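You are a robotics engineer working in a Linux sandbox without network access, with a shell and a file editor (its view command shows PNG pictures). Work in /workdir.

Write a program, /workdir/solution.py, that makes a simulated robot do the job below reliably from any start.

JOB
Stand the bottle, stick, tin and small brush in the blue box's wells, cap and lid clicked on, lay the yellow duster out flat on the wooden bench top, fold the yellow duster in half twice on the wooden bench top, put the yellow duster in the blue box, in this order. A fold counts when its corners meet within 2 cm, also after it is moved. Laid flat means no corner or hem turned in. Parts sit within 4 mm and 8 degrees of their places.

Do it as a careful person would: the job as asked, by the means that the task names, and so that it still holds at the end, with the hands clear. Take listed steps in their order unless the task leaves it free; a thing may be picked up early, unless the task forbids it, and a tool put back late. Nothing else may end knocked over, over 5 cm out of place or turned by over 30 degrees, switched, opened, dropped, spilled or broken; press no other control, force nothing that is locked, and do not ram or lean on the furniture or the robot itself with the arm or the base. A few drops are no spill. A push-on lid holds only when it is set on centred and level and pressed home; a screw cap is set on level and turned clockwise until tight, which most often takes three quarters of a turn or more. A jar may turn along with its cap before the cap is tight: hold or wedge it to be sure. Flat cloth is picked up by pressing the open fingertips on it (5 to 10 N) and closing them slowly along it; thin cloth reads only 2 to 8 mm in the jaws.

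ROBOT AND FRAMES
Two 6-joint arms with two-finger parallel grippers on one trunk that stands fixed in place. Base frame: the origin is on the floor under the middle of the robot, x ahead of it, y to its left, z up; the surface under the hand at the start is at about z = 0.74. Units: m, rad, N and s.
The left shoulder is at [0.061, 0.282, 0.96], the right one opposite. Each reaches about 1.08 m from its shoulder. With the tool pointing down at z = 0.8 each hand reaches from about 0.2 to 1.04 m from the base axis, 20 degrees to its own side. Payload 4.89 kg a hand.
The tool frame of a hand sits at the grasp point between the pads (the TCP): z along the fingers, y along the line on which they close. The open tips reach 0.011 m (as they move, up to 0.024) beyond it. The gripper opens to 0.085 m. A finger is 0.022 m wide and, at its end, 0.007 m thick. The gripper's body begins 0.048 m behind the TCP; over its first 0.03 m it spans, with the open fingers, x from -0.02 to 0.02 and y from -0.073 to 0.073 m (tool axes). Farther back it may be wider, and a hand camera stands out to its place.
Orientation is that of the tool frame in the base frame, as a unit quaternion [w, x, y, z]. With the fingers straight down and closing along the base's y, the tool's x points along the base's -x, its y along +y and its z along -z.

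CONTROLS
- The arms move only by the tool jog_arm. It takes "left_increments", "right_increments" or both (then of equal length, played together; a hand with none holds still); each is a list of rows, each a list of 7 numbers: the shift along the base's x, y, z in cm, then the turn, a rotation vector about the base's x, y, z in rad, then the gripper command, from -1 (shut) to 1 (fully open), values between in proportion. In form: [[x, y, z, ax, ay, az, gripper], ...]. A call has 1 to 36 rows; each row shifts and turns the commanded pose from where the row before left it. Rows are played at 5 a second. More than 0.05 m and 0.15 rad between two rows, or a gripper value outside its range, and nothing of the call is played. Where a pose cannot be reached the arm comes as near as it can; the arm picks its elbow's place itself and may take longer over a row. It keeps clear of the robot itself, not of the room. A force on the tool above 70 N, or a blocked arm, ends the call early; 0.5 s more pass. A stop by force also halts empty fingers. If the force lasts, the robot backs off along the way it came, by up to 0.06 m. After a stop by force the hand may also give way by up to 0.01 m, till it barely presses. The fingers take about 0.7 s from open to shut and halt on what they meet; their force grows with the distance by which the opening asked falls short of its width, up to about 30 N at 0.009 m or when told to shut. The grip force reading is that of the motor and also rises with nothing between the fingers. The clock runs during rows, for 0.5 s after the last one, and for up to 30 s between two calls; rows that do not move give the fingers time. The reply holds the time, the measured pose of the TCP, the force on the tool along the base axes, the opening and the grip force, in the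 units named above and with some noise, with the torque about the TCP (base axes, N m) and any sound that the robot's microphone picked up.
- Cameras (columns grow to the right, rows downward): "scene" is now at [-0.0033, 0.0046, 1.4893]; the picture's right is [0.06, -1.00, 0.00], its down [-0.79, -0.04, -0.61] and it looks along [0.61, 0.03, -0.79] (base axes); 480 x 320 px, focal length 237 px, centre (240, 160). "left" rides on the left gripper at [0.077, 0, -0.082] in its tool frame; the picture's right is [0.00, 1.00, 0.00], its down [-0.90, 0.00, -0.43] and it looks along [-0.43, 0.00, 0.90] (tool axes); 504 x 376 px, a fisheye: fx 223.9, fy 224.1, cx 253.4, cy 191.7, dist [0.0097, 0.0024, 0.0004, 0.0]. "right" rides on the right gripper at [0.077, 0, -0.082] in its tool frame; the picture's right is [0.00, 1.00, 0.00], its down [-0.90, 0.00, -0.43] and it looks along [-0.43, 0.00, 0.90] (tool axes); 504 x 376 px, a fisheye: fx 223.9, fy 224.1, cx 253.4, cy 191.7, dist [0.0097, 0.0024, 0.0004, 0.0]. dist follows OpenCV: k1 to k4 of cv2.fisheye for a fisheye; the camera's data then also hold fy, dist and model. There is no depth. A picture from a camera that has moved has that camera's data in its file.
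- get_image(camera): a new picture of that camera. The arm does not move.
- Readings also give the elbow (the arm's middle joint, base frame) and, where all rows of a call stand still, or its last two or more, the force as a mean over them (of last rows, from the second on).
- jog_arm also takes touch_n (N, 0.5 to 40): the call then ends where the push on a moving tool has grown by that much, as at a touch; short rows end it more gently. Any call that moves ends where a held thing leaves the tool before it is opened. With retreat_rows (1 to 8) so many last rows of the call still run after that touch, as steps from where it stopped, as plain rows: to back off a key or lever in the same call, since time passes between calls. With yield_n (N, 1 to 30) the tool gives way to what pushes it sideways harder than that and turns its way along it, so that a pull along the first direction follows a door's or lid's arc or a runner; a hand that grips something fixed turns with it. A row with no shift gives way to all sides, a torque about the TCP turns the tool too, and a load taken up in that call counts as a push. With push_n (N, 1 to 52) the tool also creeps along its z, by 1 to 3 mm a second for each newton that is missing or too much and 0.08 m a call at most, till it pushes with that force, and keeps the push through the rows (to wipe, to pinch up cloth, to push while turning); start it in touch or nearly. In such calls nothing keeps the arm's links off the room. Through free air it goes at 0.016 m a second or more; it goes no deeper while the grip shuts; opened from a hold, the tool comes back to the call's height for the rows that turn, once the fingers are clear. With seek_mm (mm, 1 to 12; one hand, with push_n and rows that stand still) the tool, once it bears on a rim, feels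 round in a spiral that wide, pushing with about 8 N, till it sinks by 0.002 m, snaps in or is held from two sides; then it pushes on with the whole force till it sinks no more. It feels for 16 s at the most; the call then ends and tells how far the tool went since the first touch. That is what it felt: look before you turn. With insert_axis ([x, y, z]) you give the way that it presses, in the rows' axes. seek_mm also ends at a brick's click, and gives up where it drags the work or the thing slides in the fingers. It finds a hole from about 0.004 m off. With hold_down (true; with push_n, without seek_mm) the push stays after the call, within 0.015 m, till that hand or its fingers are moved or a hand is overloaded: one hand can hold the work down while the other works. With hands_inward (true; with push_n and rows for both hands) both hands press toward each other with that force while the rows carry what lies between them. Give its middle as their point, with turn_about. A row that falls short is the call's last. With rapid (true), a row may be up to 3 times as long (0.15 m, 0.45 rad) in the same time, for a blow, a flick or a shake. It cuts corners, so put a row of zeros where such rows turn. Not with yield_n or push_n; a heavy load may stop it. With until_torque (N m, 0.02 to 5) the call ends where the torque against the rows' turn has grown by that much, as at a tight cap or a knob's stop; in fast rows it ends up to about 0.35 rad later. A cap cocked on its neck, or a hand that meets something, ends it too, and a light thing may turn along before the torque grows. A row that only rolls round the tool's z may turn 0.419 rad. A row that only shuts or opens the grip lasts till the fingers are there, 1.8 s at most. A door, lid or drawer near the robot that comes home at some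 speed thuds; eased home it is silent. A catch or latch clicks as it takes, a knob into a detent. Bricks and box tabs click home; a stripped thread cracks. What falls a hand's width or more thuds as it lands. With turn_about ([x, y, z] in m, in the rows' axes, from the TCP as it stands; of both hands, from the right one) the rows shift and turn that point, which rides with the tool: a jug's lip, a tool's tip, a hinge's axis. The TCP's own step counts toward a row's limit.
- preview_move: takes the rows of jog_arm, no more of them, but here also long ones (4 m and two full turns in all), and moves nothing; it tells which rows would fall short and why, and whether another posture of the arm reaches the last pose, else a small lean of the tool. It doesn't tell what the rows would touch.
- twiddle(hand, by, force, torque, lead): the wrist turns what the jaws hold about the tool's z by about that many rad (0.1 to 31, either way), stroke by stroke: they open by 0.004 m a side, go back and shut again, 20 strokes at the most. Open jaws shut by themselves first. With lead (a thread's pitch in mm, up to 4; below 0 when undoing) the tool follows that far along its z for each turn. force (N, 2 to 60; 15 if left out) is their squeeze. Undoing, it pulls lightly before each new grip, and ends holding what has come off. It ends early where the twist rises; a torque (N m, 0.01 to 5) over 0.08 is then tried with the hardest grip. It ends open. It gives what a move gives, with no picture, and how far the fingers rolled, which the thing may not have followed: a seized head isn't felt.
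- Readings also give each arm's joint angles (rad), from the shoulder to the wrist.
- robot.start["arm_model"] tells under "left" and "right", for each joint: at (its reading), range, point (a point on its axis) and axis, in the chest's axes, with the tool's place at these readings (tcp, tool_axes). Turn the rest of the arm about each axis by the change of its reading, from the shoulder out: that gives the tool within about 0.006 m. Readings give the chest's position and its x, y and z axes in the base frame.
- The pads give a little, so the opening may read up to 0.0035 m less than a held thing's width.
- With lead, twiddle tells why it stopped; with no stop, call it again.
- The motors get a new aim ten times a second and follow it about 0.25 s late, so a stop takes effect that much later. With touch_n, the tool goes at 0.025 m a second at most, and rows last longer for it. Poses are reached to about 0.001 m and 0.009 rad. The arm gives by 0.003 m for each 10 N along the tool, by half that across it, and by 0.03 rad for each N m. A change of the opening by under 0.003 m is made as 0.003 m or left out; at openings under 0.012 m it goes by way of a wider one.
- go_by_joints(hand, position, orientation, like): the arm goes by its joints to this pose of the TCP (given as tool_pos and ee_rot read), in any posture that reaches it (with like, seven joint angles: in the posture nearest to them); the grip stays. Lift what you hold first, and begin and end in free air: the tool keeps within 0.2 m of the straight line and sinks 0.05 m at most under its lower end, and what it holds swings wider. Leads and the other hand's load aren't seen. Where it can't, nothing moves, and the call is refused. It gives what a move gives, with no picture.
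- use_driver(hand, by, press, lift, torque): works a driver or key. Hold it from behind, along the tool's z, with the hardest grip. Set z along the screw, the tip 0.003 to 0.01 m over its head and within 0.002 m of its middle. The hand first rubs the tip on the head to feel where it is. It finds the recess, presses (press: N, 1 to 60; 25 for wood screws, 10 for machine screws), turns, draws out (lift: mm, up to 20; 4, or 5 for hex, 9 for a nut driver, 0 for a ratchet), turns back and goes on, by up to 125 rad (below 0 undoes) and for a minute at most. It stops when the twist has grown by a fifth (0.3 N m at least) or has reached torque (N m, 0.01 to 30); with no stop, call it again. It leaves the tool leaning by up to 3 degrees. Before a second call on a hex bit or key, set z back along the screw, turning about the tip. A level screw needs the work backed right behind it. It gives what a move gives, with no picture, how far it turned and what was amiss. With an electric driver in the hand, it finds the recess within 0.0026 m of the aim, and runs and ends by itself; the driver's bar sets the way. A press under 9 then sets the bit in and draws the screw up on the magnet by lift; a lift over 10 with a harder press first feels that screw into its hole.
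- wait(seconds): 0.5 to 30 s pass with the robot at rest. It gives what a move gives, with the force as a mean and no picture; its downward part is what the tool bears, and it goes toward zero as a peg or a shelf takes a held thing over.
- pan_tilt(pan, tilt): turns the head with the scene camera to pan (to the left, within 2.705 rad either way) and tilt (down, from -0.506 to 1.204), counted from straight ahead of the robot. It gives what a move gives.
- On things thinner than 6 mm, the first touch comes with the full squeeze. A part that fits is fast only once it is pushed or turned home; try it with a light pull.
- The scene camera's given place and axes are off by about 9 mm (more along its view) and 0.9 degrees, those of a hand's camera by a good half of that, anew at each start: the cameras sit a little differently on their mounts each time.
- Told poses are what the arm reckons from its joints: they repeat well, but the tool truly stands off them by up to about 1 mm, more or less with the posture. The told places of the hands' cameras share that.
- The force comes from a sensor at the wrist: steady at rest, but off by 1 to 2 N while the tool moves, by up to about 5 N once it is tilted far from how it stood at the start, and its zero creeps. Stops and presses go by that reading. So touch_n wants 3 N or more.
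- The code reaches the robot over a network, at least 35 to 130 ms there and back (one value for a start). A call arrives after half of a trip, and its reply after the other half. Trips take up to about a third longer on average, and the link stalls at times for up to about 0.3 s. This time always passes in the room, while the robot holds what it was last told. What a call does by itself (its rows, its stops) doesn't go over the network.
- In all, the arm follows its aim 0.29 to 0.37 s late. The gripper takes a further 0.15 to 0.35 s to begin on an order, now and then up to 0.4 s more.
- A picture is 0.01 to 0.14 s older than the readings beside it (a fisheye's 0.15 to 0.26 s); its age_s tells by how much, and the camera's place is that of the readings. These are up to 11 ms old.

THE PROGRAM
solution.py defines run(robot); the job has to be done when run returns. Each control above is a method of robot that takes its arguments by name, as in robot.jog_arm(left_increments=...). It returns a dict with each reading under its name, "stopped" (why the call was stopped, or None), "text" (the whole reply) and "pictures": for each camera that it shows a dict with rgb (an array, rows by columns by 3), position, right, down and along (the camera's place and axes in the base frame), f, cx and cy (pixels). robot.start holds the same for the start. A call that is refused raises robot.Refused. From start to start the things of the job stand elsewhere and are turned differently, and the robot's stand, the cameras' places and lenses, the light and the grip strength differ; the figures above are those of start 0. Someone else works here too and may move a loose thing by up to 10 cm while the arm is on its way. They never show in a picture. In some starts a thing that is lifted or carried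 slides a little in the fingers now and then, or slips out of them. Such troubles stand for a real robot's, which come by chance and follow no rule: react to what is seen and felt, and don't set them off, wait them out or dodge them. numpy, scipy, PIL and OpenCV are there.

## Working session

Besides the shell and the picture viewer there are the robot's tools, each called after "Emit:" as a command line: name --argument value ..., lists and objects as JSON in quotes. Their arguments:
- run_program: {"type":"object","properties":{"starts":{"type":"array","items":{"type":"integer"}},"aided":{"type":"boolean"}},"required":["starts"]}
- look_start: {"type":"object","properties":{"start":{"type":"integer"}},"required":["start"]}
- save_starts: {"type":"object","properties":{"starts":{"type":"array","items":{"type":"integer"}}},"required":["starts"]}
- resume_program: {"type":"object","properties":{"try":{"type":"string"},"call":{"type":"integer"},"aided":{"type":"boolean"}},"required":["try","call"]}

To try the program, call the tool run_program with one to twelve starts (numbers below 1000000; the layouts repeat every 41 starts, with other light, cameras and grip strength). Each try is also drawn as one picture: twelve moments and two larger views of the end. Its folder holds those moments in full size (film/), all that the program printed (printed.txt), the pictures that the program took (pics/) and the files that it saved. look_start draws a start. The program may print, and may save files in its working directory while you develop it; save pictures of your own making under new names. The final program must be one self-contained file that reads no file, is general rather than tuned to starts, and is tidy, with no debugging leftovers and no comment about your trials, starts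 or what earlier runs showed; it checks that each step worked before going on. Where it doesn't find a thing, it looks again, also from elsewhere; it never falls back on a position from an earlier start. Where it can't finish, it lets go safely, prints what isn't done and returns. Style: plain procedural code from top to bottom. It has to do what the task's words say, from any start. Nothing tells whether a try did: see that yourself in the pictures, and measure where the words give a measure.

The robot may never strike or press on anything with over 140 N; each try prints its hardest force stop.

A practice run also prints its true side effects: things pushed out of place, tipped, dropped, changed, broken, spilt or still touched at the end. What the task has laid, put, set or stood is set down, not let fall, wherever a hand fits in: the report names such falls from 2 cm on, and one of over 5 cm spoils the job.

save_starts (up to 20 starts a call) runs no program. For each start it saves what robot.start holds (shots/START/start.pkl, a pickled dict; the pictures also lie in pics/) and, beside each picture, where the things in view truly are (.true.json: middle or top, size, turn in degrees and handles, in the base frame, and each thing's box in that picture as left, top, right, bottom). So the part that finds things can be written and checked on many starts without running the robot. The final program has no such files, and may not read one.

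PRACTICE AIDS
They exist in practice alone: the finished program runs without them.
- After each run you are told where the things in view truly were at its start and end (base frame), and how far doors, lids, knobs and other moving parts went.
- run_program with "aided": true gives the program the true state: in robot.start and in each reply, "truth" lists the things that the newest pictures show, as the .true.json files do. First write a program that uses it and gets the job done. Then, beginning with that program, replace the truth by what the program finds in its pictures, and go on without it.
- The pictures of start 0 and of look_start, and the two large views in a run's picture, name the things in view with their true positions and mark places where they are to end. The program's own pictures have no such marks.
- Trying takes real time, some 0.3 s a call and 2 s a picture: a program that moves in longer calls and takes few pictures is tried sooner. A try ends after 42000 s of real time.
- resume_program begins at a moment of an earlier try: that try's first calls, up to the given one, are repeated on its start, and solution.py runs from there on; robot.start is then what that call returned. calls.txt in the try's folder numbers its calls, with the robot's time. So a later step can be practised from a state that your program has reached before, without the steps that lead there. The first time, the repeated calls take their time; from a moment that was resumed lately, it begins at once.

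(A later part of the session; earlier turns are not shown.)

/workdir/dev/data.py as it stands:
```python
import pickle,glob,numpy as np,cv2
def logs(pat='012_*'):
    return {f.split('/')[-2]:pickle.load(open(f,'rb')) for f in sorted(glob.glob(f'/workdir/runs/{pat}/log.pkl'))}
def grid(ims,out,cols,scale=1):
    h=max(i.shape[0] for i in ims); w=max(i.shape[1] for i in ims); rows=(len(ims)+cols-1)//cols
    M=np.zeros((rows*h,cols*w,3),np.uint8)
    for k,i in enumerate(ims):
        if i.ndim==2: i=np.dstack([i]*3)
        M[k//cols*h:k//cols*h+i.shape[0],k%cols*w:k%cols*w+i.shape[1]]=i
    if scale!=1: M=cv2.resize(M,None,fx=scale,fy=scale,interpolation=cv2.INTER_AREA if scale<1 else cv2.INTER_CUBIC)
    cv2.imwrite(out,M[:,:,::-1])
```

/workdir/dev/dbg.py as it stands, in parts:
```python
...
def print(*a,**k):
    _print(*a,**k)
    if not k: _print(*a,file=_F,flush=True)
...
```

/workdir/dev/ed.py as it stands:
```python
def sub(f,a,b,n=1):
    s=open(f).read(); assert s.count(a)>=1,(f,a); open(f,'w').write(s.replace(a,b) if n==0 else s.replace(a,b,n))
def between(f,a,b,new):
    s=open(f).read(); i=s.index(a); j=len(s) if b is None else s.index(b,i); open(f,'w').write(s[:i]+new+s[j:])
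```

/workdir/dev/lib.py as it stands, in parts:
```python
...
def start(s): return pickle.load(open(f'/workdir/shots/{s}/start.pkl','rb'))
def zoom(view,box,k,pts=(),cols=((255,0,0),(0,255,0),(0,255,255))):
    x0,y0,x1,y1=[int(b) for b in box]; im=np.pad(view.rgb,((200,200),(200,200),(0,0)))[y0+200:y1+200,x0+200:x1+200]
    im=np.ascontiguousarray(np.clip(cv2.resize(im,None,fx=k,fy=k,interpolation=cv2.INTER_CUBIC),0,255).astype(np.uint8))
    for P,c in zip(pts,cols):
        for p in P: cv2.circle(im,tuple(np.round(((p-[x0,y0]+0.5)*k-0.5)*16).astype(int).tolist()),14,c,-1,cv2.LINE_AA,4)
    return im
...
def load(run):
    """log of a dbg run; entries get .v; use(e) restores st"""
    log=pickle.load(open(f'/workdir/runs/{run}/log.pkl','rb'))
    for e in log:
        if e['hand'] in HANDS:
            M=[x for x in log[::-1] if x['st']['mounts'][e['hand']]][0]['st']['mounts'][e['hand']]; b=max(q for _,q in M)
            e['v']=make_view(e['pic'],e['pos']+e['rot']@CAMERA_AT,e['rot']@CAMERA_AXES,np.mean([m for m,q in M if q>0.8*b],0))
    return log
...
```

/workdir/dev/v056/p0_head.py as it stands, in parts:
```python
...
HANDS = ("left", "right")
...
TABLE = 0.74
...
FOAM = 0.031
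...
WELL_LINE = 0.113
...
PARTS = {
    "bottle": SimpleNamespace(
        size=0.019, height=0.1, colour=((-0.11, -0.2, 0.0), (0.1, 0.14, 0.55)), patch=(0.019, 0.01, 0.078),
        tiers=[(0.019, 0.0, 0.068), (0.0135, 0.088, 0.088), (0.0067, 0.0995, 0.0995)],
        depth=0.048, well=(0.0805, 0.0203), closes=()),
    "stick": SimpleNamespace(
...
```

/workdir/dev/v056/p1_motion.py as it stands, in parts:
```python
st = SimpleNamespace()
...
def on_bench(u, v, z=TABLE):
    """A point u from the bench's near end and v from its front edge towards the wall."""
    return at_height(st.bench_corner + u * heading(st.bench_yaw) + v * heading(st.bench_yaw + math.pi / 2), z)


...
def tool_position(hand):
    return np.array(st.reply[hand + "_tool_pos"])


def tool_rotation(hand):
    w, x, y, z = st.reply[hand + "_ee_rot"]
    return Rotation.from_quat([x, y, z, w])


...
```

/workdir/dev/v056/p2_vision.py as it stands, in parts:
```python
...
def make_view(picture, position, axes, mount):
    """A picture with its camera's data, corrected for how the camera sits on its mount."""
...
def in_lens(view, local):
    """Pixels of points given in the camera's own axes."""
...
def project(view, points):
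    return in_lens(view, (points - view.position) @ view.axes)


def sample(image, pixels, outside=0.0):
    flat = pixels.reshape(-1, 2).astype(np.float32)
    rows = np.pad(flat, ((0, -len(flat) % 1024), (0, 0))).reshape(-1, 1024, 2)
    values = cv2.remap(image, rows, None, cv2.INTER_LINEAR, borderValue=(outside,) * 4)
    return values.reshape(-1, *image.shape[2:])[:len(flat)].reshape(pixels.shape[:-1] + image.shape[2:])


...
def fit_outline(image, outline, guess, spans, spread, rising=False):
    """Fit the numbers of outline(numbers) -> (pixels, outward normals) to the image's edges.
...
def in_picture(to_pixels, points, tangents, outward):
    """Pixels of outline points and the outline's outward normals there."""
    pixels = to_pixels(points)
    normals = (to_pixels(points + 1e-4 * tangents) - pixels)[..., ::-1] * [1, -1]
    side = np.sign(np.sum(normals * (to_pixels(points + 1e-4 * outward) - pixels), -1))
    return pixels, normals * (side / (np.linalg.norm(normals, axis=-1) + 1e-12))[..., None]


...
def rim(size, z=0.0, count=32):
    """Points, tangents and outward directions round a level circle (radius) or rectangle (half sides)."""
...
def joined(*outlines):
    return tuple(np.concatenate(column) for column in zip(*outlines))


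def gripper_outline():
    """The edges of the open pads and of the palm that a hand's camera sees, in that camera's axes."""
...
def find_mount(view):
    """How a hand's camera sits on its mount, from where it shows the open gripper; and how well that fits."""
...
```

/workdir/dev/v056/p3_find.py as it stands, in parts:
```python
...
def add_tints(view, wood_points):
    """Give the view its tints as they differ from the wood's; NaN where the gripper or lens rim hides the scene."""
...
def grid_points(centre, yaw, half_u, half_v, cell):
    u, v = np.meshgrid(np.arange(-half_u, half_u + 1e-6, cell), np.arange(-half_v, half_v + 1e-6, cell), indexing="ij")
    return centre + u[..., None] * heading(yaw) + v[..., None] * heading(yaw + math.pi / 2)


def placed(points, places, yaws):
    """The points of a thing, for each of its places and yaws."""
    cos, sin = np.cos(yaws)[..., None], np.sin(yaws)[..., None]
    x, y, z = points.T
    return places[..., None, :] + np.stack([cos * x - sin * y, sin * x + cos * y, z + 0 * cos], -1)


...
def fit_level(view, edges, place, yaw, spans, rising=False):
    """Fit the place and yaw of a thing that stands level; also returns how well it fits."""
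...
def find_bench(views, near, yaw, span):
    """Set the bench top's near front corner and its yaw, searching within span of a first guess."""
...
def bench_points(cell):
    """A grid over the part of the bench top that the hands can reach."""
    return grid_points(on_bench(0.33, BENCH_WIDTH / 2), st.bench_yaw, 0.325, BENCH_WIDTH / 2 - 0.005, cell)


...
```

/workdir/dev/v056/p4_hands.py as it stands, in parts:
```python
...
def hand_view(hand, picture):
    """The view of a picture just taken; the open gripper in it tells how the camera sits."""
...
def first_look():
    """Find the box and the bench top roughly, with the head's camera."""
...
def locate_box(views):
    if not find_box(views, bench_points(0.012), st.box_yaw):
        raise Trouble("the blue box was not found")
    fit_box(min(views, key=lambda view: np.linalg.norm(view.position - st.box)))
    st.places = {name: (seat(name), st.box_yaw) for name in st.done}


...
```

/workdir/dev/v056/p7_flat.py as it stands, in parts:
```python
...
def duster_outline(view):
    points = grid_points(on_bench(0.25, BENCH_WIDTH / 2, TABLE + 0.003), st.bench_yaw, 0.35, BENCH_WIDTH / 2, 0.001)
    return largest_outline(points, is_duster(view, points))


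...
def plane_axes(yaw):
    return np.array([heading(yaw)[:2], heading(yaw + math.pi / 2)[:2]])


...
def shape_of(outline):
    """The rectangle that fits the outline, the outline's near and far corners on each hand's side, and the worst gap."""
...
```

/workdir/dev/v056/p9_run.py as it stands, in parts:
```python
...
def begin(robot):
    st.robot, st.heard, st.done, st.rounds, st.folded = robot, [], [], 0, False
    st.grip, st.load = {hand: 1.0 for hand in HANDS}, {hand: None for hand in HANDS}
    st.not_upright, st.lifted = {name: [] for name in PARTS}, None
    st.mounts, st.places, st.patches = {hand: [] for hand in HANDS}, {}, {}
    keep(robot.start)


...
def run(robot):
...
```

```bash
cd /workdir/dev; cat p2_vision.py
```

```text
# ---------------------------------------------------------------- pictures

def make_view(picture, position, axes, mount):
    """A picture with its camera's data, corrected for how the camera sits on its mount."""
    return SimpleNamespace(
        rgb=np.asarray(picture["rgb"], np.float32), position=position + axes @ mount[:3],
        axes=axes @ Rotation.from_rotvec(mount[3:]).as_matrix(), dist=picture.get("dist"),
        focal=np.array([picture["f"], picture.get("fy", picture["f"])]),
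        centre=np.array([picture["cx"], picture["cy"]]))


def in_lens(view, local):
    """Pixels of points given in the camera's own axes."""
    across = np.hypot(local[..., 0], local[..., 1]) + 1e-12
    if view.dist is None:
        scale = 1 / np.maximum(local[..., 2], 1e-3)
    else:
        angle = np.arctan2(across, local[..., 2])
        scale = angle * np.polyval([*view.dist[::-1], 1.0], angle ** 2) / across
    return view.centre + view.focal * local[..., :2] * scale[..., None]


def project(view, points):
    return in_lens(view, (points - view.position) @ view.axes)


def sample(image, pixels, outside=0.0):
    flat = pixels.reshape(-1, 2).astype(np.float32)
    rows = np.pad(flat, ((0, -len(flat) % 1024), (0, 0))).reshape(-1, 1024, 2)
    values = cv2.remap(image, rows, None, cv2.INTER_LINEAR, borderValue=(outside,) * 4)
    return values.reshape(-1, *image.shape[2:])[:len(flat)].reshape(pixels.shape[:-1] + image.shape[2:])


def edge_profiles(image, pixels, normals, reach):
    """Offsets along the normals, and how fast the image changes at each of them."""
    offsets = np.arange(-reach - 2, reach + 2.01, 0.25)
    line = pixels[:, None] + offsets[:, None] * normals[:, None]
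    tangents = (normals[:, ::-1] * [1, -1])[:, None]
    values = np.mean([sample(image, line + side * tangents) for side in (-1.0, 0.0, 1.0)], 0)
    return offsets[8:-8], gaussian_filter1d(values, 3.0, axis=1, order=1)[:, 8:-8] * 4


def search_outline(image, outline, guess, spans, rising):
    """The numbers, each within its span of the guess, that lay the outline on the clearest edges."""
    pixels, normals = outline(guess)
    moves = np.array([outline(guess + nudge)[0] - pixels for nudge in np.diag(spans) / 100]) * 100
    counts = np.minimum(np.round(np.linalg.norm(moves, axis=2).mean(1) / 1.5), 14).astype(int)
    tries = np.stack(np.meshgrid(*[np.arange(-n, n + 1) / max(n, 1) for n in counts]), -1).reshape(-1, len(guess))
    tried = pixels + np.tensordot(tries, moves, 1)
    light = cv2.GaussianBlur(np.log(image + 8), (0, 0), 1.0)
    change = sample(light, tried + 1.5 * normals) - sample(light, tried - 1.5 * normals)
    clearness = np.tanh(3 * (change.mean(2) if rising else np.linalg.norm(change, axis=2))).mean(1)
    return guess + tries[np.argmax(clearness)] * spans


def fit_outline(image, outline, guess, spans, spread, rising=False):
    """Fit the numbers of outline(numbers) -> (pixels, outward normals) to the image's edges.

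    Returns the numbers and the share of the outline under which an edge was found.
    """
    spread = np.add(spread, 1e-5)
    numbers = guess = search_outline(image, outline, np.array(guess, float), np.array(spans, float), rising)
    for reach in (5, 3, 2, 1.5):
        pixels, normals = outline(numbers)
        offsets, slopes = edge_profiles(image, pixels, normals, reach)
        strength = np.maximum(slopes.mean(2), 0) if rising else np.linalg.norm(slopes, axis=2)
        peak = np.clip(np.argmax(strength * np.exp(-0.3 * (offsets / reach) ** 2), 1), 1, len(offsets) - 2)
        before, at, after = (strength[np.arange(len(peak)), peak + k] for k in (-1, 0, 1))
        found = offsets[peak] + 0.125 * (after - before) / np.maximum(2 * at - before - after, 1e-6)
        weight = np.minimum(at / (np.median(at) + 1e-6), 1.0) * (at > np.maximum(before, after))
        jacobian = np.array([np.sum((outline(numbers + nudge)[0] - pixels) * normals, 1)
                             for nudge in np.diag(spread) / 100]).T * 100
        step = np.zeros(len(numbers))
        for tolerance in np.array([1.0, 0.6, 0.4, 0.25, 0.2, 0.2]) * reach:
            trust = weight / (tolerance ** 2 + (found - jacobian @ step) ** 2)
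            step = np.linalg.solve(jacobian.T @ (trust[:, None] * jacobian) + np.eye(len(step)),
                                   jacobian.T @ (trust * found) + (guess - numbers) / spread)
        numbers = numbers + step * spread
    return numbers, float(np.mean((np.abs(found - jacobian @ step) < 0.9) & (weight > 0.15)))


def in_picture(to_pixels, points, tangents, outward):
    """Pixels of outline points and the outline's outward normals there."""
    pixels = to_pixels(points)
    normals = (to_pixels(points + 1e-4 * tangents) - pixels)[..., ::-1] * [1, -1]
    side = np.sign(np.sum(normals * (to_pixels(points + 1e-4 * outward) - pixels), -1))
    return pixels, normals * (side / (np.linalg.norm(normals, axis=-1) + 1e-12))[..., None]


def straight_edges(edges, count):
    """Points, tangents and outward directions along edges given as (start, end, outward)."""
    start, end, outward = (np.repeat(np.array(column, float), count, 0) for column in zip(*edges))
    share = np.tile(np.linspace(0.12, 0.88, count), len(edges))[:, None]
    return start + share * (end - start), (end - start) / np.linalg.norm(end - start, axis=1)[:, None], outward


def rim(size, z=0.0, count=32):
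    """Points, tangents and outward directions round a level circle (radius) or rectangle (half sides)."""
    if np.ndim(size):
        x, y = size
        return straight_edges([((s * x, -y, z), (s * x, y, z), (s, 0, 0)) for s in (-1, 1)]
                              + [((-x, s * y, z), (x, s * y, z), (0, s, 0)) for s in (-1, 1)], count // 4)
    outward = np.array([heading((k + 0.5) * 2 * math.pi / count) for k in range(count)])
    return size * outward + z * UP, np.cross(UP, outward), outward


def joined(*outlines):
    return tuple(np.concatenate(column) for column in zip(*outlines))


def gripper_outline():
    """The edges of the open pads and of the palm that a hand's camera sees, in that camera's axes."""
    near, far, tip, middle, back = 0.01054, -0.00834, 0.0081, -0.01, -0.0281
    edges = []
    for side in (-1, 1):
        inner, outer, palm = side * 0.04156, side * 0.0496, side * 0.01495
        edges += [((near, inner, tip), (near, outer, tip), (1, 0, 1)),
                  ((near, inner, tip), (far, inner, tip), (0, -side, 1)),
                  ((far, inner, tip), (far, inner, middle), (0, -side, 0)),
                  ((far, inner, middle), (far, inner, back), (0, -side, 0)),
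                  ((far, inner, back), (far, (inner + outer) / 2, back), (-1, 0, -1)),
                  ((near, outer, tip), (near, outer, 0.0), (0, side, 0)),
                  ((0.0121, palm, -0.0497), (0.0121, palm / 2, -0.0497), (0, 0, 1)),
                  ((0.0121, palm, -0.0497), (0.0121, palm, -0.0517), (0, side, 0))]
    points, tangents, outward = straight_edges(edges, 6)
    return (points - CAMERA_AT) @ CAMERA_AXES, tangents @ CAMERA_AXES, outward @ CAMERA_AXES


def find_mount(view):
    """How a hand's camera sits on its mount, from where it shows the open gripper; and how well that fits."""
    edges = gripper_outline()

    def outline(mount):
        turn = Rotation.from_rotvec(mount[3:]).as_matrix()
        return in_picture(lambda points: in_lens(view, (points - mount[:3]) @ turn), *edges)

    return fit_outline(view.rgb, outline, np.zeros(6), [0.011] * 3 + [0] * 3, [0.005] * 3 + [0.007] * 3, rising=True)
```

```bash
cd /workdir/dev; cat > ulib.py <<'EOF'
# loader for unaided runs (pics + json only)
from lib import *
import json,os
class NoRobot:
    def __init__(s,start): s.start=start
def uload(run,survey_too=True):
    s=int(run.split('start')[1]); S=start(s); begin(NoRobot(S)); first_look(); st.rounds=1
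    rel={}
    for h in HANDS:
        p=S['pictures'][h]; R=tool_rotation(h).as_matrix(); A=np.array([p['right'],p['down'],p['along']]).T
        rel[h]=(R.T@(np.array(p['position'])-tool_position(h)),R.T@A)
    E=[]
    for f in sorted(glob.glob(f'/workdir/runs/{run}/pics/*.png'),key=lambda f:int(os.path.basename(f).split('_')[0])):
        n,h=os.path.basename(f)[:-4].split('_')
        if n=='000' or h not in HANDS: continue
        p=json.load(open(f[:-4]+'.json')); p['rgb']=cv2.imread(f)[...,::-1].copy()
        R=Rotation.from_matrix(np.array([p['right'],p['down'],p['along']]).T@rel[h][1].T).as_matrix()
        E.append(dict(n=int(n),hand=h,pic=p,rot=R,pos=np.array(p['position'])-R@rel[h][0]))
    for e in E[:4]: st.mounts[e['hand']].append(find_mount(make_view(e['pic'],np.zeros(3),np.eye(3),np.zeros(6))))
    if survey_too:
        V=[uview(e) for e in E[:4]]; find_bench(V,st.bench_corner,st.bench_yaw,0.06); locate_box(V)
    return {e['n']:e for e in E}
def uview(e):
    h=e['hand']; x,y,z,w=Rotation.from_matrix(e['rot']).as_quat()
    st.reply={h+'_tool_pos':e['pos'],h+'_ee_rot':[w,x,y,z],h+'_opening':0.0}
    return add_tints(hand_view(h,e['pic']),bench_points(0.015))
def truth(s):
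    j=json.load(open(f'/workdir/shots/{s}/pics/000_scene.true.json')); j=j if isinstance(j,list) else j.get('things',j)
    return {t['name']:t for t in j}
EOF
cat > t42.py <<'EOF'
from ulib import *
E=uload('056_start55'); T=truth(55); print(st.mounts, st.box,math.degrees(st.box_yaw),T['care kit box']['centre'])
ims=[]
for n in (38,98,286):
    v=uview(E[n]); b=st.box.copy(),st.box_yaw
    wells=[(rim(part.well[1],FOAM),part.well[0]) for name,part in PARTS.items() if part.well]
    edges=joined(*[(points+[WELL_LINE,w,0],*rest) for (points,*rest),w in wells])
    p,y,q=fit_level(v,edges,st.box,st.box_yaw,[0.007,0.007,0.02],True); print(n,1000*(p-st.box),y-st.box_yaw,q)
    ims.append(zoom(v,(170,-40,340,190),2,[project(v,placed(edges[0],st.box,np.array(st.box_yaw))),project(v,placed(edges[0],p,np.array(y)))]))
cv2.imwrite('/tmp/m.png',np.hstack(ims)[...,::-1])
EOF
rm -f /tmp/m.png; python3 t42.py
```

```text
{'left': [(array([ 0.01, -0.01, -0.01, -0.01, -0.01, -0.  ]), 0.375), (array([-0.01, -0.  ,  0.01, -0.01,  0.01,  0.01]), 0.3333333333333333), (array([-0.01,  0.01,  0.01, -0.  ,  0.  ,  0.  ]), 0.3229166666666667)], 'right': [(array([0.01, 0.  , 0.  , 0.  , 0.01, 0.01]), 0.8541666666666666)]} [ 0.46 -0.11  0.74] 314.75252409821957 [0.463, -0.11, 0.756]
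38 [-4.26 -6.16  0.  ] -0.001149794682739902 0.1484375
98 [-4.94 -6.74  0.  ] 0.005694656513699492 0.1328125
286 [-4.26 -6.15  0.  ] -8.812875862052039e-05 0.171875
```

View /tmp/m.png

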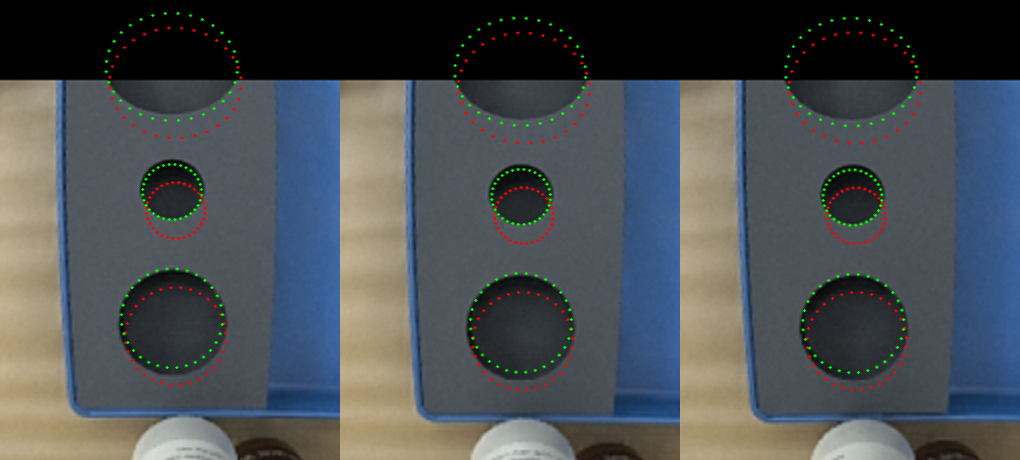

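```bash
cd /workdir/dev; cat > t43.py <<'EOF'
from ulib import *
import time
np.set_printoptions(precision=1)
E=uload('056_start55',False)
edges=gripper_outline()
def fm(view,guess,span):
    def outline(mount):
        turn = Rotation.from_rotvec(mount[3:]).as_matrix()
        return in_picture(lambda points: in_lens(view, (points - mount[:3]) @ turn), *edges)
    m,q=fit_outline(view.rgb, outline, guess, [span] * 3 + [0] * 3, [0.005] * 3 + [0.007] * 3, rising=True)
    return m,q,outline(m)[0]
ims=[]
for n in (10,13,17):
    v=make_view(E[n]['pic'],np.zeros(3),np.eye(3),np.zeros(6)); P=[]
    for span in (0.011,0.016,0.022):
        t=time.time(); m,q,p=fm(v,np.zeros(6),span); print(n,span,1000*m,round(q,2),round(time.time()-t,1)); P.append(p)
ims.append(zoom(v,(90,210,440,380),3,P))
cv2.imwrite('/tmp/m.png',np.hstack(ims)[...,::-1])
EOF
rm -f /tmp/m.png; python3 t43.py
```

```text
10 0.011 [ 6.  -6.1 -9.3 -9.5 -8.7 -0.6] 0.38 0.2
10 0.016 [-7.5  1.6 15.3 -9.6 -2.8 -4.1] 0.36 0.2
10 0.022 [-4.8  4.9 18.2 -0.4 -4.9 -1.6] 0.69 0.3
13 0.011 [-11.   -2.7  11.4  -9.9   7.5   8.7] 0.33 0.1
13 0.016 [-4.9  4.5 18.2 -4.  -4.1 -1. ] 0.7 0.2
13 0.022 [-4.9  4.5 18.3 -4.5 -3.8 -0.9] 0.71 0.2
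17 0.011 [-5.1  7.6 11.8 -3.8  2.1  4.5] 0.32 0.2
17 0.016 [-7.   1.6 15.4 -7.1 -3.3  2.2] 0.31 0.2
17 0.022 [-4.8  4.8 18.3 -0.9 -4.2  0.2] 0.61 0.2
```

View /tmp/m.png

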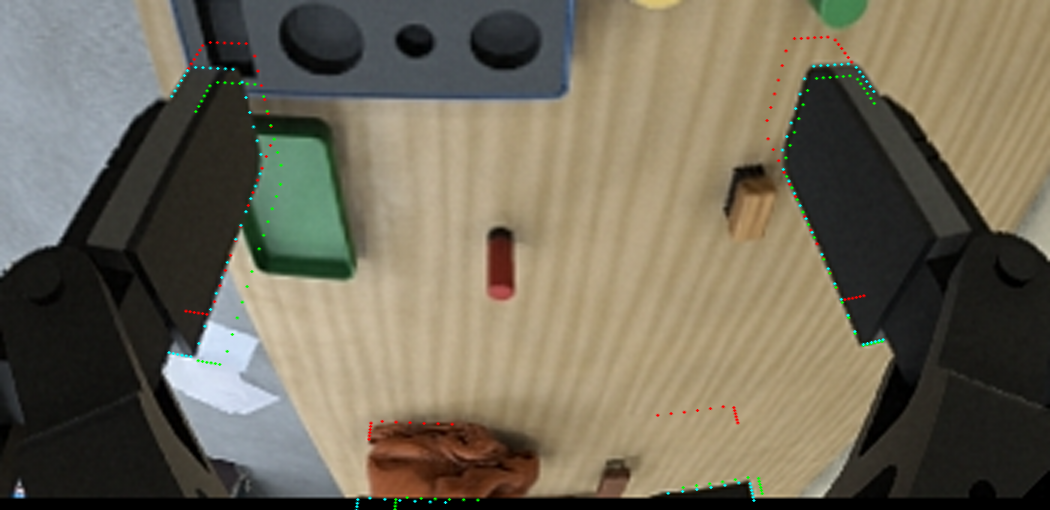

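```bash
cd /workdir/dev; cat > /tmp/e.py <<'EOF'
from ed import *
sub('p2_vision.py','''    return fit_outline(view.rgb, outline, np.zeros(6), [0.011] * 3 + [0] * 3, [0.005] * 3 + [0.007] * 3, rising=True)''',
'''    fits = [fit_outline(view.rgb, outline, [0, 0, forward, 0, 0, 0], [0.013, 0.013, 0.009, 0, 0, 0], [0.005] * 3 + [0.007] * 3, True)
            for forward in (0.0, -0.018, 0.018)]
    return max(fits, key=lambda fit: fit[1])''')
EOF
PYTHONPATH=. python3 /tmp/e.py; cat > t44.py <<'EOF'
from ulib import *
np.set_printoptions(precision=1)
M=[]
for s in range(56):
    S=start(s)
    for h in HANDS:
        m,q=find_mount(make_view(S['pictures'][h],np.zeros(3),np.eye(3),np.zeros(6))); M.append([*(1000*m),q*100])
        if q<0.6 or np.abs(m[:3]).max()>0.0105: print(s,h,np.array(M[-1]))
M=np.array(M); print(M.mean(0),M.std(0),M.min(0),M.max(0),sep='\n')
EOF
python3 t44.py
```

```text
1 right [ 3.6 -0.7 13.   6.3 12.4  2.1 57.3]
2 left [ 2.8  2.9 11.2 -8.1  9.1 -0.8 71.9]
9 right [ -6.7   0.8 -11.2   6.2  -2.9   2.8  83.3]
16 right [-1.3 -2.7 11.1  2.3  5.3 -2.1 70.8]
18 left [ -3.2   5.6 -12.2  -3.5  -6.8   0.9  84.4]
23 left [ 1.1 -1.2 12.2  9.7  7.1 -0.8 43.8]
28 right [-0.  -1.8 -3.2  0.1 14.4 -7.4 59.4]
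34 right [-1.2  3.4 10.7  0.9 12.  -7.1 81.2]
38 right [  5.6   2.7 -12.   -1.2  11.2   1.7  83.3]
41 right [ 2.9 -1.2 13.   7.8  8.6 -4.9 61.5]
55 left [-4.8  4.8 18.2 -0.6 -4.7 -0.9 74. ]
[-0.1  0.8  0.6 -1.9  3.2  0.5 79.6]
[3.2 2.7 5.7 5.4 5.2 4.4 7.6]
[ -8.9  -4.7 -12.2 -14.3  -7.   -7.4  43.8]
[ 8.5  7.3 18.2  9.7 16.9 15.2 91.7]
```

```bash
cd /workdir/runs/056_start47; ls pics/*.png | sed 's/pics\///;s/.png//' | tr '\n' ' '; cat printed.txt
```

```text
000_left 000_right 000_scene 005_right 010_left 013_left 017_left 021_left 024_left 033_left 049_left 053_left 056_left 074_right 079_left 083_left 086_left 090_left 095_right 119_right 124_left 127_left 130_left 135_right 158_right 162_left 166_left 169_left 174_right 178_left 182_left 189_left 203_left 207_right 210_right 220_right 232_right 236_left 240_left 249_left 263_left 266_left 269_left 283_right 288_left 291_left 294_left 297_left 301_left 304_left 313_left 334_left 337_left 340_left 360_right 364_left 368_left 371_left 374_left 377_left 380_left 394_right 398_left 401_left 404_left 408_left 411_left 424_right 429_left 432_left 435_left 438_left 441_left 455_right 459_left 462_left 465_left 468_left 471_left 485_right 489_left 492_left 496_left 500_right 504_left 507_left 510_left 514_right 518_left 522_left 525_left stick: it slipped out of the fingers
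cap: the duster lay on the cap
lid: it slipped out of the fingers
lid: the duster lay on the lid
lid: the duster lay on the lid
lid: the duster lay on the lid
lid: the duster lay on the lid
lid: the lid was not found
lid: the lid was not found
lid: the lid was not found
Stopped, because the lid is not in the box
Not in the box: lid, folded duster
```

```bash
cd /workdir/dev; cat > um.py <<'EOF'
# um.py [-n cols] [-s size] [-b x0,y0,x1,y1] run:n,n,... raw pictures of unaided runs
import sys,glob,cv2,numpy as np
a=sys.argv[1:]; N=4; S=300; B=(64,0,440,376)
while a[0][0]=='-':
    if a[0]=='-n': N=int(a[1])
    if a[0]=='-s': S=int(a[1])
    if a[0]=='-b': B=tuple(map(int,a[1].split(',')))
    a=a[2:]
ims=[]
for x in a:
    r,idx=x.split(':')
    for i in idx.split(','):
        f=glob.glob('/workdir/runs/%s/pics/%03d_*.png'%(r.replace('s','_start'),int(i)))[0]
        im=cv2.resize(cv2.imread(f)[B[1]:B[3],B[0]:B[2]],(S,S*(B[3]-B[1])//(B[2]-B[0])),interpolation=cv2.INTER_AREA); cv2.putText(im,r[4:]+':'+f.split('/')[-1][:-4],(2,12),0,0.42,(255,255,255)); ims.append(im)
while len(ims)%N and len(ims)>N: ims.append(ims[0]*0)
cv2.imwrite('/tmp/m.png',np.vstack([np.hstack(ims[k:k+N]) for k in range(0,len(ims),N)]))
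EOF
rm -f /tmp/m.png; python3 um.py -n 4 -s 280 056s47:269,283,294,301,304,313,334,340,371,377,380,411,441,471,496,525
```

```text
(no output)
```

View /tmp/m.png

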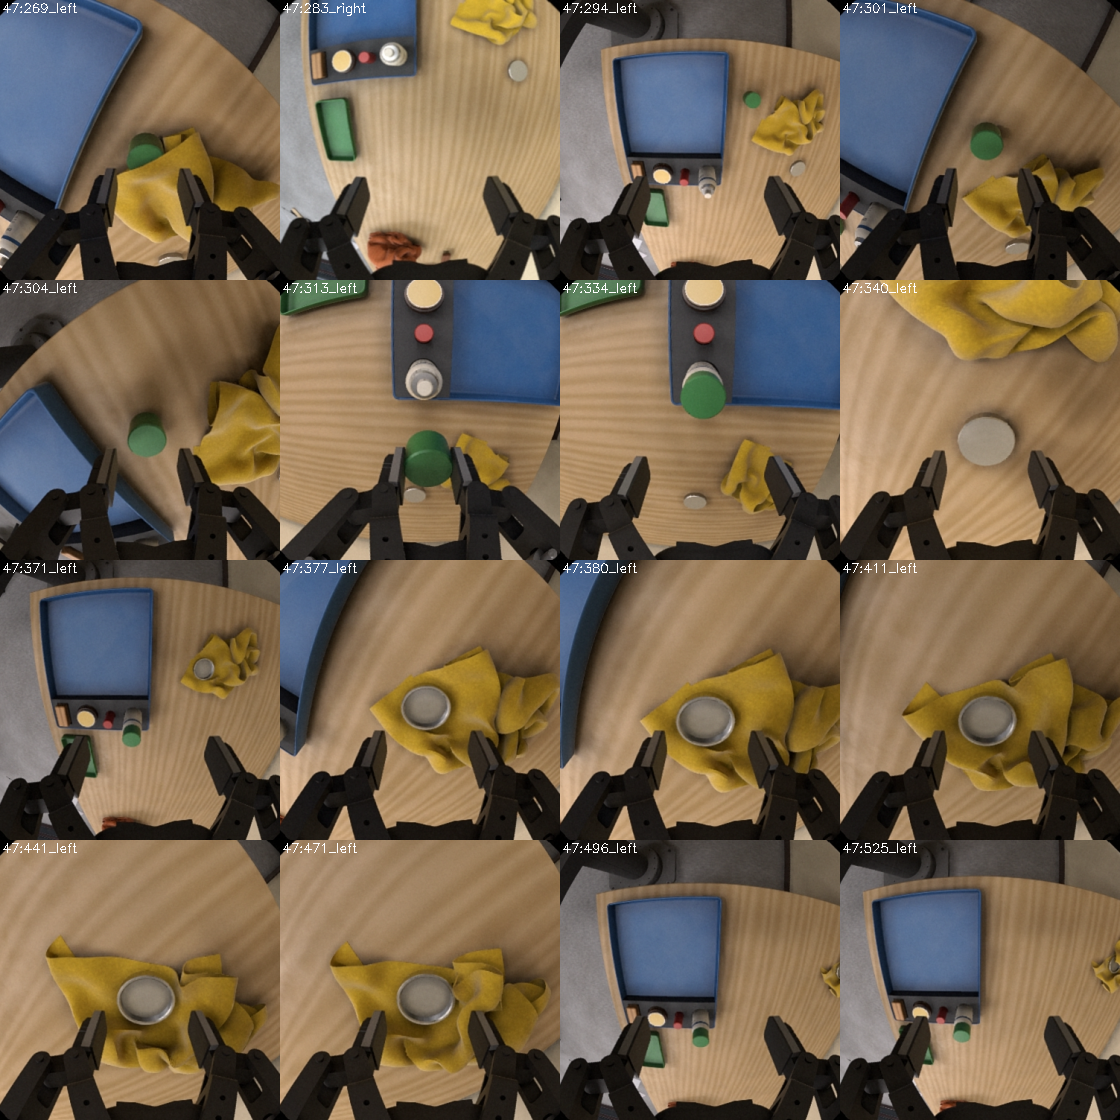

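```bash
cd /workdir/runs; for r in 040 041 042 043 044 045 046 047 048 051 055 056; do n=$(ls -d ${r}_* 2>/dev/null| wc -l); echo "$r ($n): $(for d in ${r}_*; do grep -hE '^(bottle|stick|tin|brush|cap|lid): .*(slipped|not in the (left|right))' $d/printed.txt 2>/dev/null | cut -d: -f1 | sed "s/$/@${d#*start}/"; done | tr '\n' ' ')"; done; grep -n "" 056_start47/calls.txt | sed -n 300,325p | cut -d: -f2 | tr '\n' ';'
```

```text
040 (12): 
041 (1): 
042 (1): 
043 (6): 
044 (12): brush@39 brush@39 brush@39 
045 (12): 
046 (12): 
047 (12): lid@1 brush@2 brush@2 brush@2 brush@2 brush@2 stick@39 
048 (12): tin@10 bottle@2 brush@2 stick@39 
051 (12): cap@17 cap@17 cap@17 cap@17 cap@17 cap@17 cap@17 cap@17 bottle@21 
055 (12): brush@12 brush@19 stick@21 tin@21 lid@28 tin@8 
056 (12): stick@47 lid@47 tin@48 lid@51 lid@53 bottle@55 bottle@55 
300 537.6 s jog_arm;301 540.6 s jog_arm;302 542.5 s jog_arm;303 543.4 s jog_arm;304 544.3 s jog_arm;305 545.2 s jog_arm;306 546.7 s jog_arm;307 548.9 s jog_arm;308 550.2 s jog_arm;309 551.2 s jog_arm;310 552.3 s jog_arm;311 553.6 s jog_arm;312 557.2 s jog_arm;313 560.7 s jog_arm;314 561.6 s jog_arm;315 561.6 s get_image;316 565.2 s jog_arm;317 569.7 s jog_arm;318 570.6 s jog_arm;319 570.7 s get_image;320 572.8 s jog_arm;321 573.7 s jog_arm;322 573.8 s get_image;323 576.1 s jog_arm;324 577.0 s jog_arm;325 577.0 s get_image;
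```

```bash
cd /workdir/runs; for s in 51 53 54; do ls 056_start$s/pics/*.png | sed 's/.*pics\///;s/.png//;s/_left/l/;s/_right/r/' | sort -n | tr '\n' ' '; echo; done
```

```text
000_scene 000l 000r 005r 010l 013l 017l 021l 024l 033l 046l 051r 055r 065r 081r 086l 089l 101l 116l 120l 123l 134l 147l 151l 154l 165l 186l 191r 194r 204r 208l 211l 215l 219r 222r 232r 250r 255l 266r 281r 295r 312l 322r 336r 350r 359l 361r 370l 378l 387l 395l 397r 401l 403r 411l 425l 433l 442l 444r 447l 449r 457l 460l 469l 482l 
000_scene 000l 000r 005r 010l 013l 017l 021l 024l 033l 044l 048l 051l 062l 076l 080l 083l 096l 111l 115l 118l 126l 140l 144l 147l 162r 166l 170l 173l 176l 180l 183l 192l 210l 214r 217r 231r 236l 239l 242l 245l 250r 253r 260r 279r 284l 294r 308r 322r 332l 334r 342l 351l 365l 367r 375l 384l 392l 401l 403r 406l 408r 416l 430l 438l 447l 449r 452l 454r 462l 465l 474l 488l 
000_scene 000l 000r 005r 010l 013l 017l 021l 024l 033l 046l 050l 053l 064l 080l 084l 087l 100l 113l 116l 120l 128l 142l 146l 149l 159l 182l 186r 190r 200r 220r 225l 235r 250r 265r 275l 277r 286l 294l 308l 310r 319l 327l 342l 344r 352l 361l 375l 377r 385l 394l 403r 417r 427l 429r 437l 447r 461r 474r 484l 486r 494l 503l 516l 518r 527l 535l 543l 552l 560l 568l 576l 578r 582l 584r 592l 596l 605r 619r 633l 643r 656r 666l 668r 675l 684r 698r 711r 721l 723r 731l 739l 749r 762r 775r 791l 800r 815r 832l 835l 845r 858r 871r 881l 883r 891l 899l 912l 914r 922l 931l 944l 946r 954l 962l 976l 978r 986l 994l 1003r 1016r 1026l 1028r 1036l 1045r 1058r 1072r 1087l 1096r 1110r 1119l 1121r 1129l 1137l 1150l 1152r 1160l 1168l 1182l 1184r 1192l 1200l 1213l 1215r 1223l 1231l 1240l 1248l 1256l 1258r 1261l 1263r 1271l 1284l 1292l 1300l 1303r 1306l 1308r 1316l 1319l 1327l 1340l 
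```

```bash
cd /workdir/dev; cat > ushow.py <<'EOF'
# ushow.py [-n cols] [-s size] [-c u,v,half] run:n,n : rectified pictures of unaided runs, with measured shape
from ulib import *
a=sys.argv[1:]; N=6; S=200; U,V,H=0.17,0.5,0.24; TXT=False
while a[0][0]=='-':
    if a[0]=='-n': N=int(a[1])
    if a[0]=='-s': S=int(a[1])
    if a[0]=='-t': TXT=True
    if a[0]=='-c': U,V,H=map(float,a[1].split(','))
    a=a[2:]
ims=[]
for x in a:
    r,idx=x.split(':'); r=r.replace('s','_start'); E=uload(r)
    for i in idx.split(','):
        k=int(i.rstrip('b')); e=E[k if k>=0 else sorted(E)[k]]; v=uview(e); cell=2*H/S
        pts=grid_points(on_bench(*((U,V) if i[-1]!='b' else (0.15,0.17)),TABLE+0.002),st.bench_yaw,H,H,cell/2)
        im=cv2.resize(np.clip(sample(v.rgb,project(v,pts)),0,255).astype(np.uint8),(S,S),interpolation=cv2.INTER_AREA)
        im=np.ascontiguousarray(im[::-1,::-1]); cv2.putText(im,'%s:%d'%(r[9:],e['n']),(2,12),0,0.42,(255,255,255)); ims.append(im)
        try:
            s=shape_of(duster_outline(v)); cv2.putText(im,'%.0f x %.0f g%.0f'%(*(1000*s.sides),1000*s.gap),(2,S-4),0,0.42,(255,255,255))
        except Trouble: pass
while len(ims)%N and len(ims)>N: ims.append(ims[0]*0)
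cv2.imwrite('/tmp/m.png',np.vstack([np.hstack(ims[k:k+N]) for k in range(0,len(ims),N)])[...,::-1])
EOF
rm -f /tmp/m.png; python3 ushow.py -n 9 -s 170 056s54:225,286,294,319,327,352,361,385,394,437,447,494,503,527,535,543,552,560,568,592,596,675,684,731,739,791,832,835,891,899,922,931,954,962,986,994,1036,1087,1129,1137,1160,1168,1192,1200,1223,1231,1240,1248,1271,1284,1292,1300,1316,1327
```

```text
(no output)
```

View /tmp/m.png

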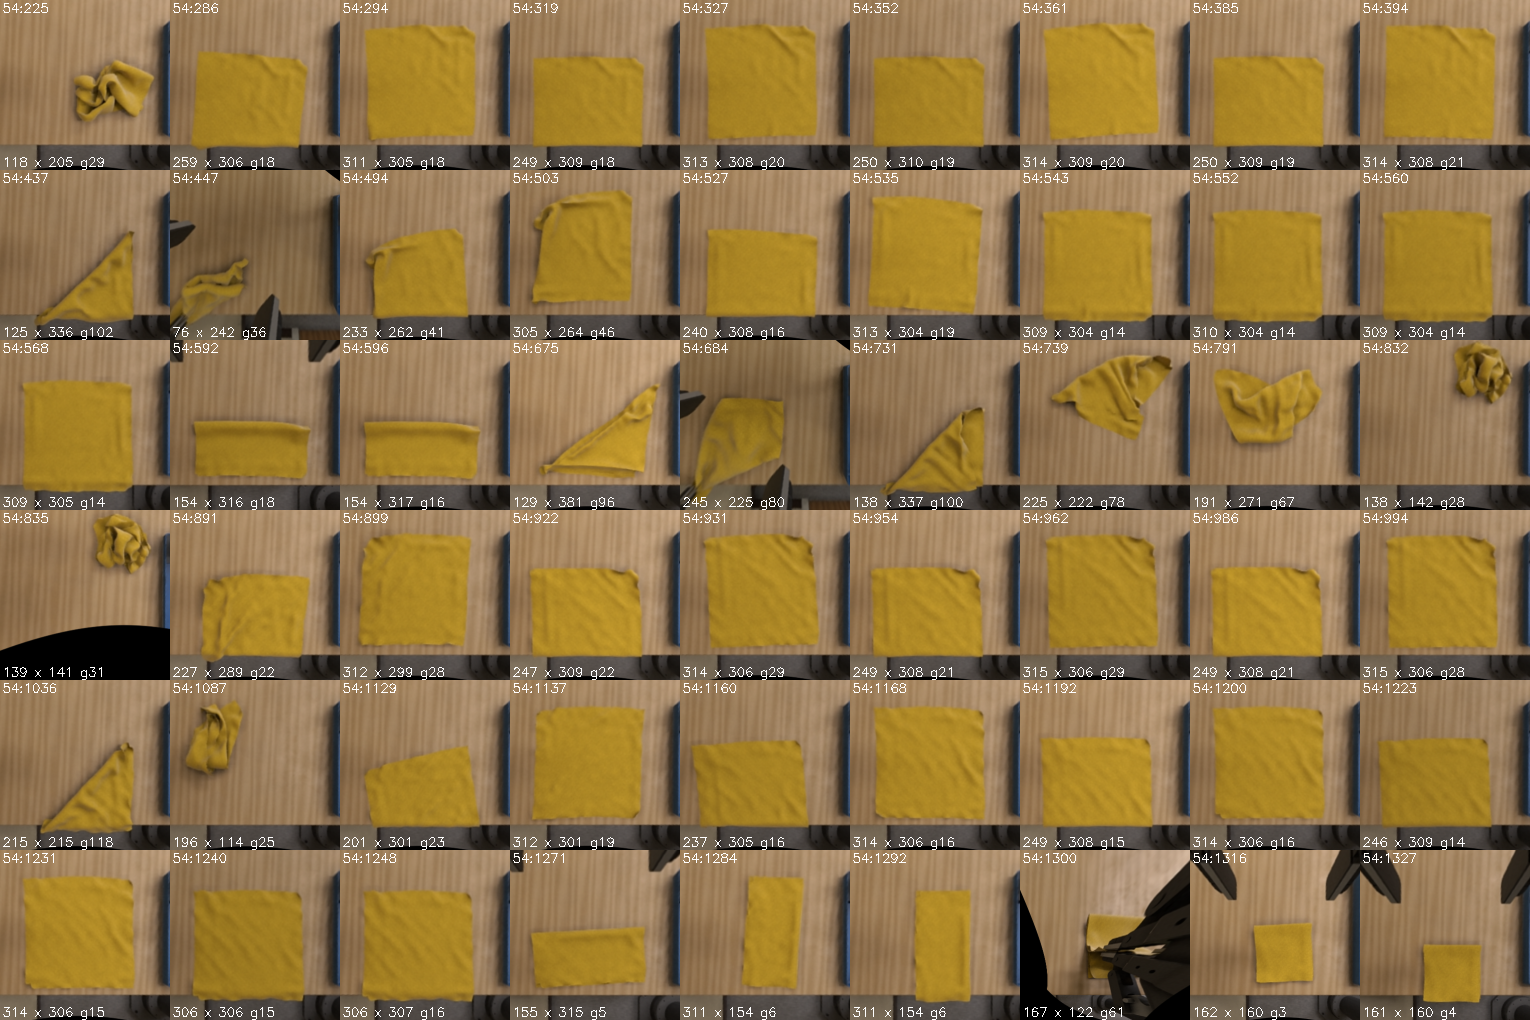

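```bash
cd /workdir/dev; rm -f /tmp/m.png; python3 ushow.py -n 6 -s 230 -c 0.3,0.385,0.06 056s54:294,394,535,568,899,931,994,1137,1168,1200,1231,1248; cp /tmp/m.png /tmp/a.png; python3 um.py -n 6 -s 230 -b 130,60,390,320 056s54:1256,1258,1263,1300,1306,1340; python3 -c "
import cv2,numpy as np
cv2.imwrite('/tmp/m.png',np.vstack([cv2.imread('/tmp/a.png'),cv2.imread('/tmp/m.png')]))"
```

```text
(no output)
```

View /tmp/m.png

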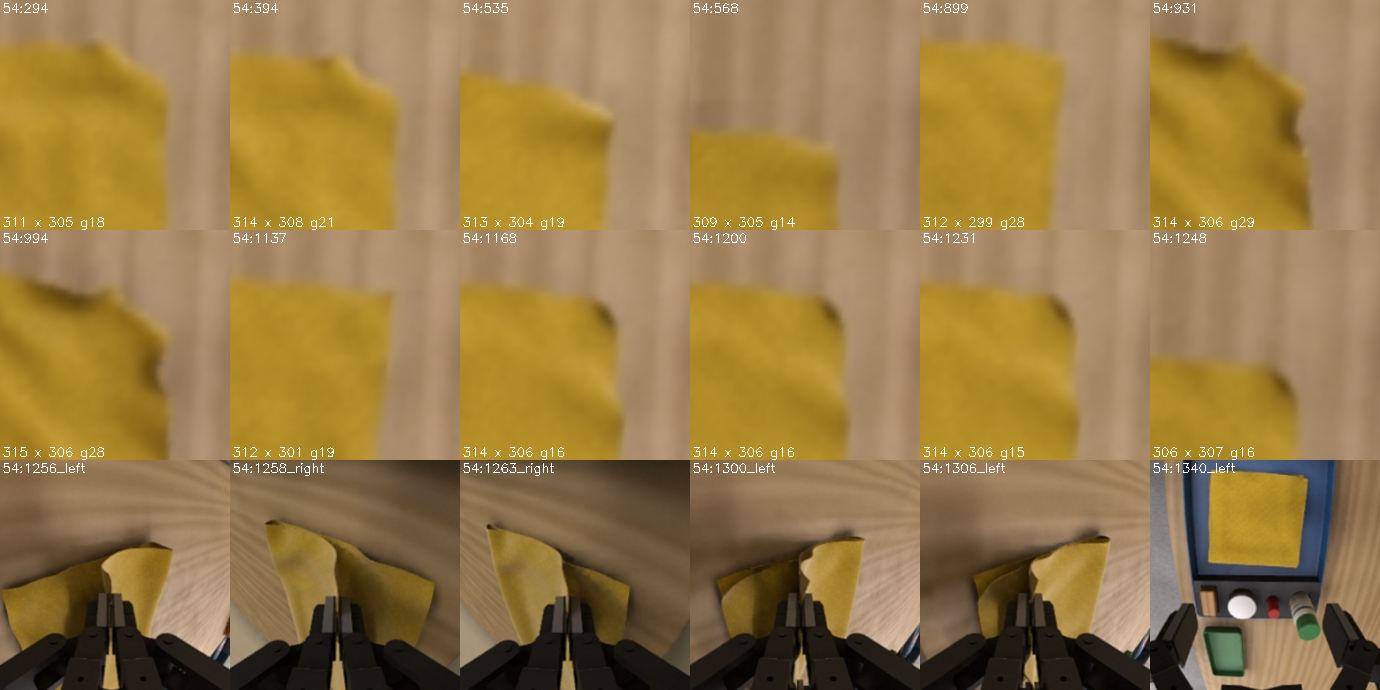

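```bash
cd /workdir/dev; cat > uflat.py <<'EOF'
# uflat.py RUN : all full-size sheet sightings with the four corner gaps (nearL nearR farL farR | side)
from ulib import *
def gaps(o,s):
    A=plane_axes(s.yaw); P=(o-s.middle)@A.T; h=s.sides/2
    return [np.linalg.norm(P*g-h,axis=1).min() for g in np.array([[-1,1],[-1,-1],[1,1],[1,-1]])]
for r in sorted(glob.glob('/workdir/runs/%s*'%sys.argv[1])):
    r=r.split('/')[-1]; E=uload(r); out=[]
    for n,e in E.items():
        if e['hand']!='left' or e['pos'][2]<0.96 or e['rot'][2,2]>-0.9 or n<150: continue
        try: o=duster_outline(uview(e)); s=shape_of(o)
        except Trouble: continue
        if s.area>0.075 and o[:,0].min()>0.003: out.append('%d:%.0fx%.0f[%s|%.0f]'%(n,*(1000*s.sides),' '.join('%.0f'%(1000*g) for g in gaps(o,s)),1000*s.gap))
    print(r[9:],' '.join(out),flush=True)
EOF
python3 uflat.py 056
```

```text
44 308:313x306[1 8 10 8|10]
45 541:310x292[9 10 10 13|19] 574:315x305[1 4 4 9|9]
46 342:314x306[2 8 10 2|10]
47 
48 435:316x307[2 4 3 10|10]
49 327:304x267[0 6 50 7|50] 360:316x307[3 4 2 5|5]
50 294:314x305[1 6 8 8|8]
51 378:312x304[1 6 10 6|10]
52 363:312x281[8 4 14 8|14] 396:314x306[2 6 9 8|9] 484:313x291[11 15 13 7|15] 516:316x306[6 3 6 10|10]
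53 351:314x268[4 5 20 6|20] 384:315x307[4 3 3 9|9]
54 294:311x305[2 9 6 18|18] 327:313x308[1 7 3 20|20] 361:314x309[2 6 5 20|20] 394:314x308[1 4 3 21|21] 503:305x264[3 7 46 9|46] 535:313x304[3 5 6 19|19] 899:312x299[0 8 28 5|28] 931:314x306[4 3 7 29|29] 962:315x306[4 2 9 29|29] 994:315x306[3 3 9 28|28] 1137:312x301[5 14 19 4|19] 1168:314x306[11 1 1 16|16] 1200:314x306[12 3 2 16|16] 1231:314x306[12 2 2 15|15]
55 
```

```bash
cd /workdir/dev; rm -f /tmp/m.png; python3 ushow.py -n 5 -s 300 -c 0.175,0.52,0.18 056s44:308 056s45:574 056s46:342 056s48:435 056s49:360 056s50:294 056s51:378 056s52:396,516 056s53:384
```

```text
(no output)
```

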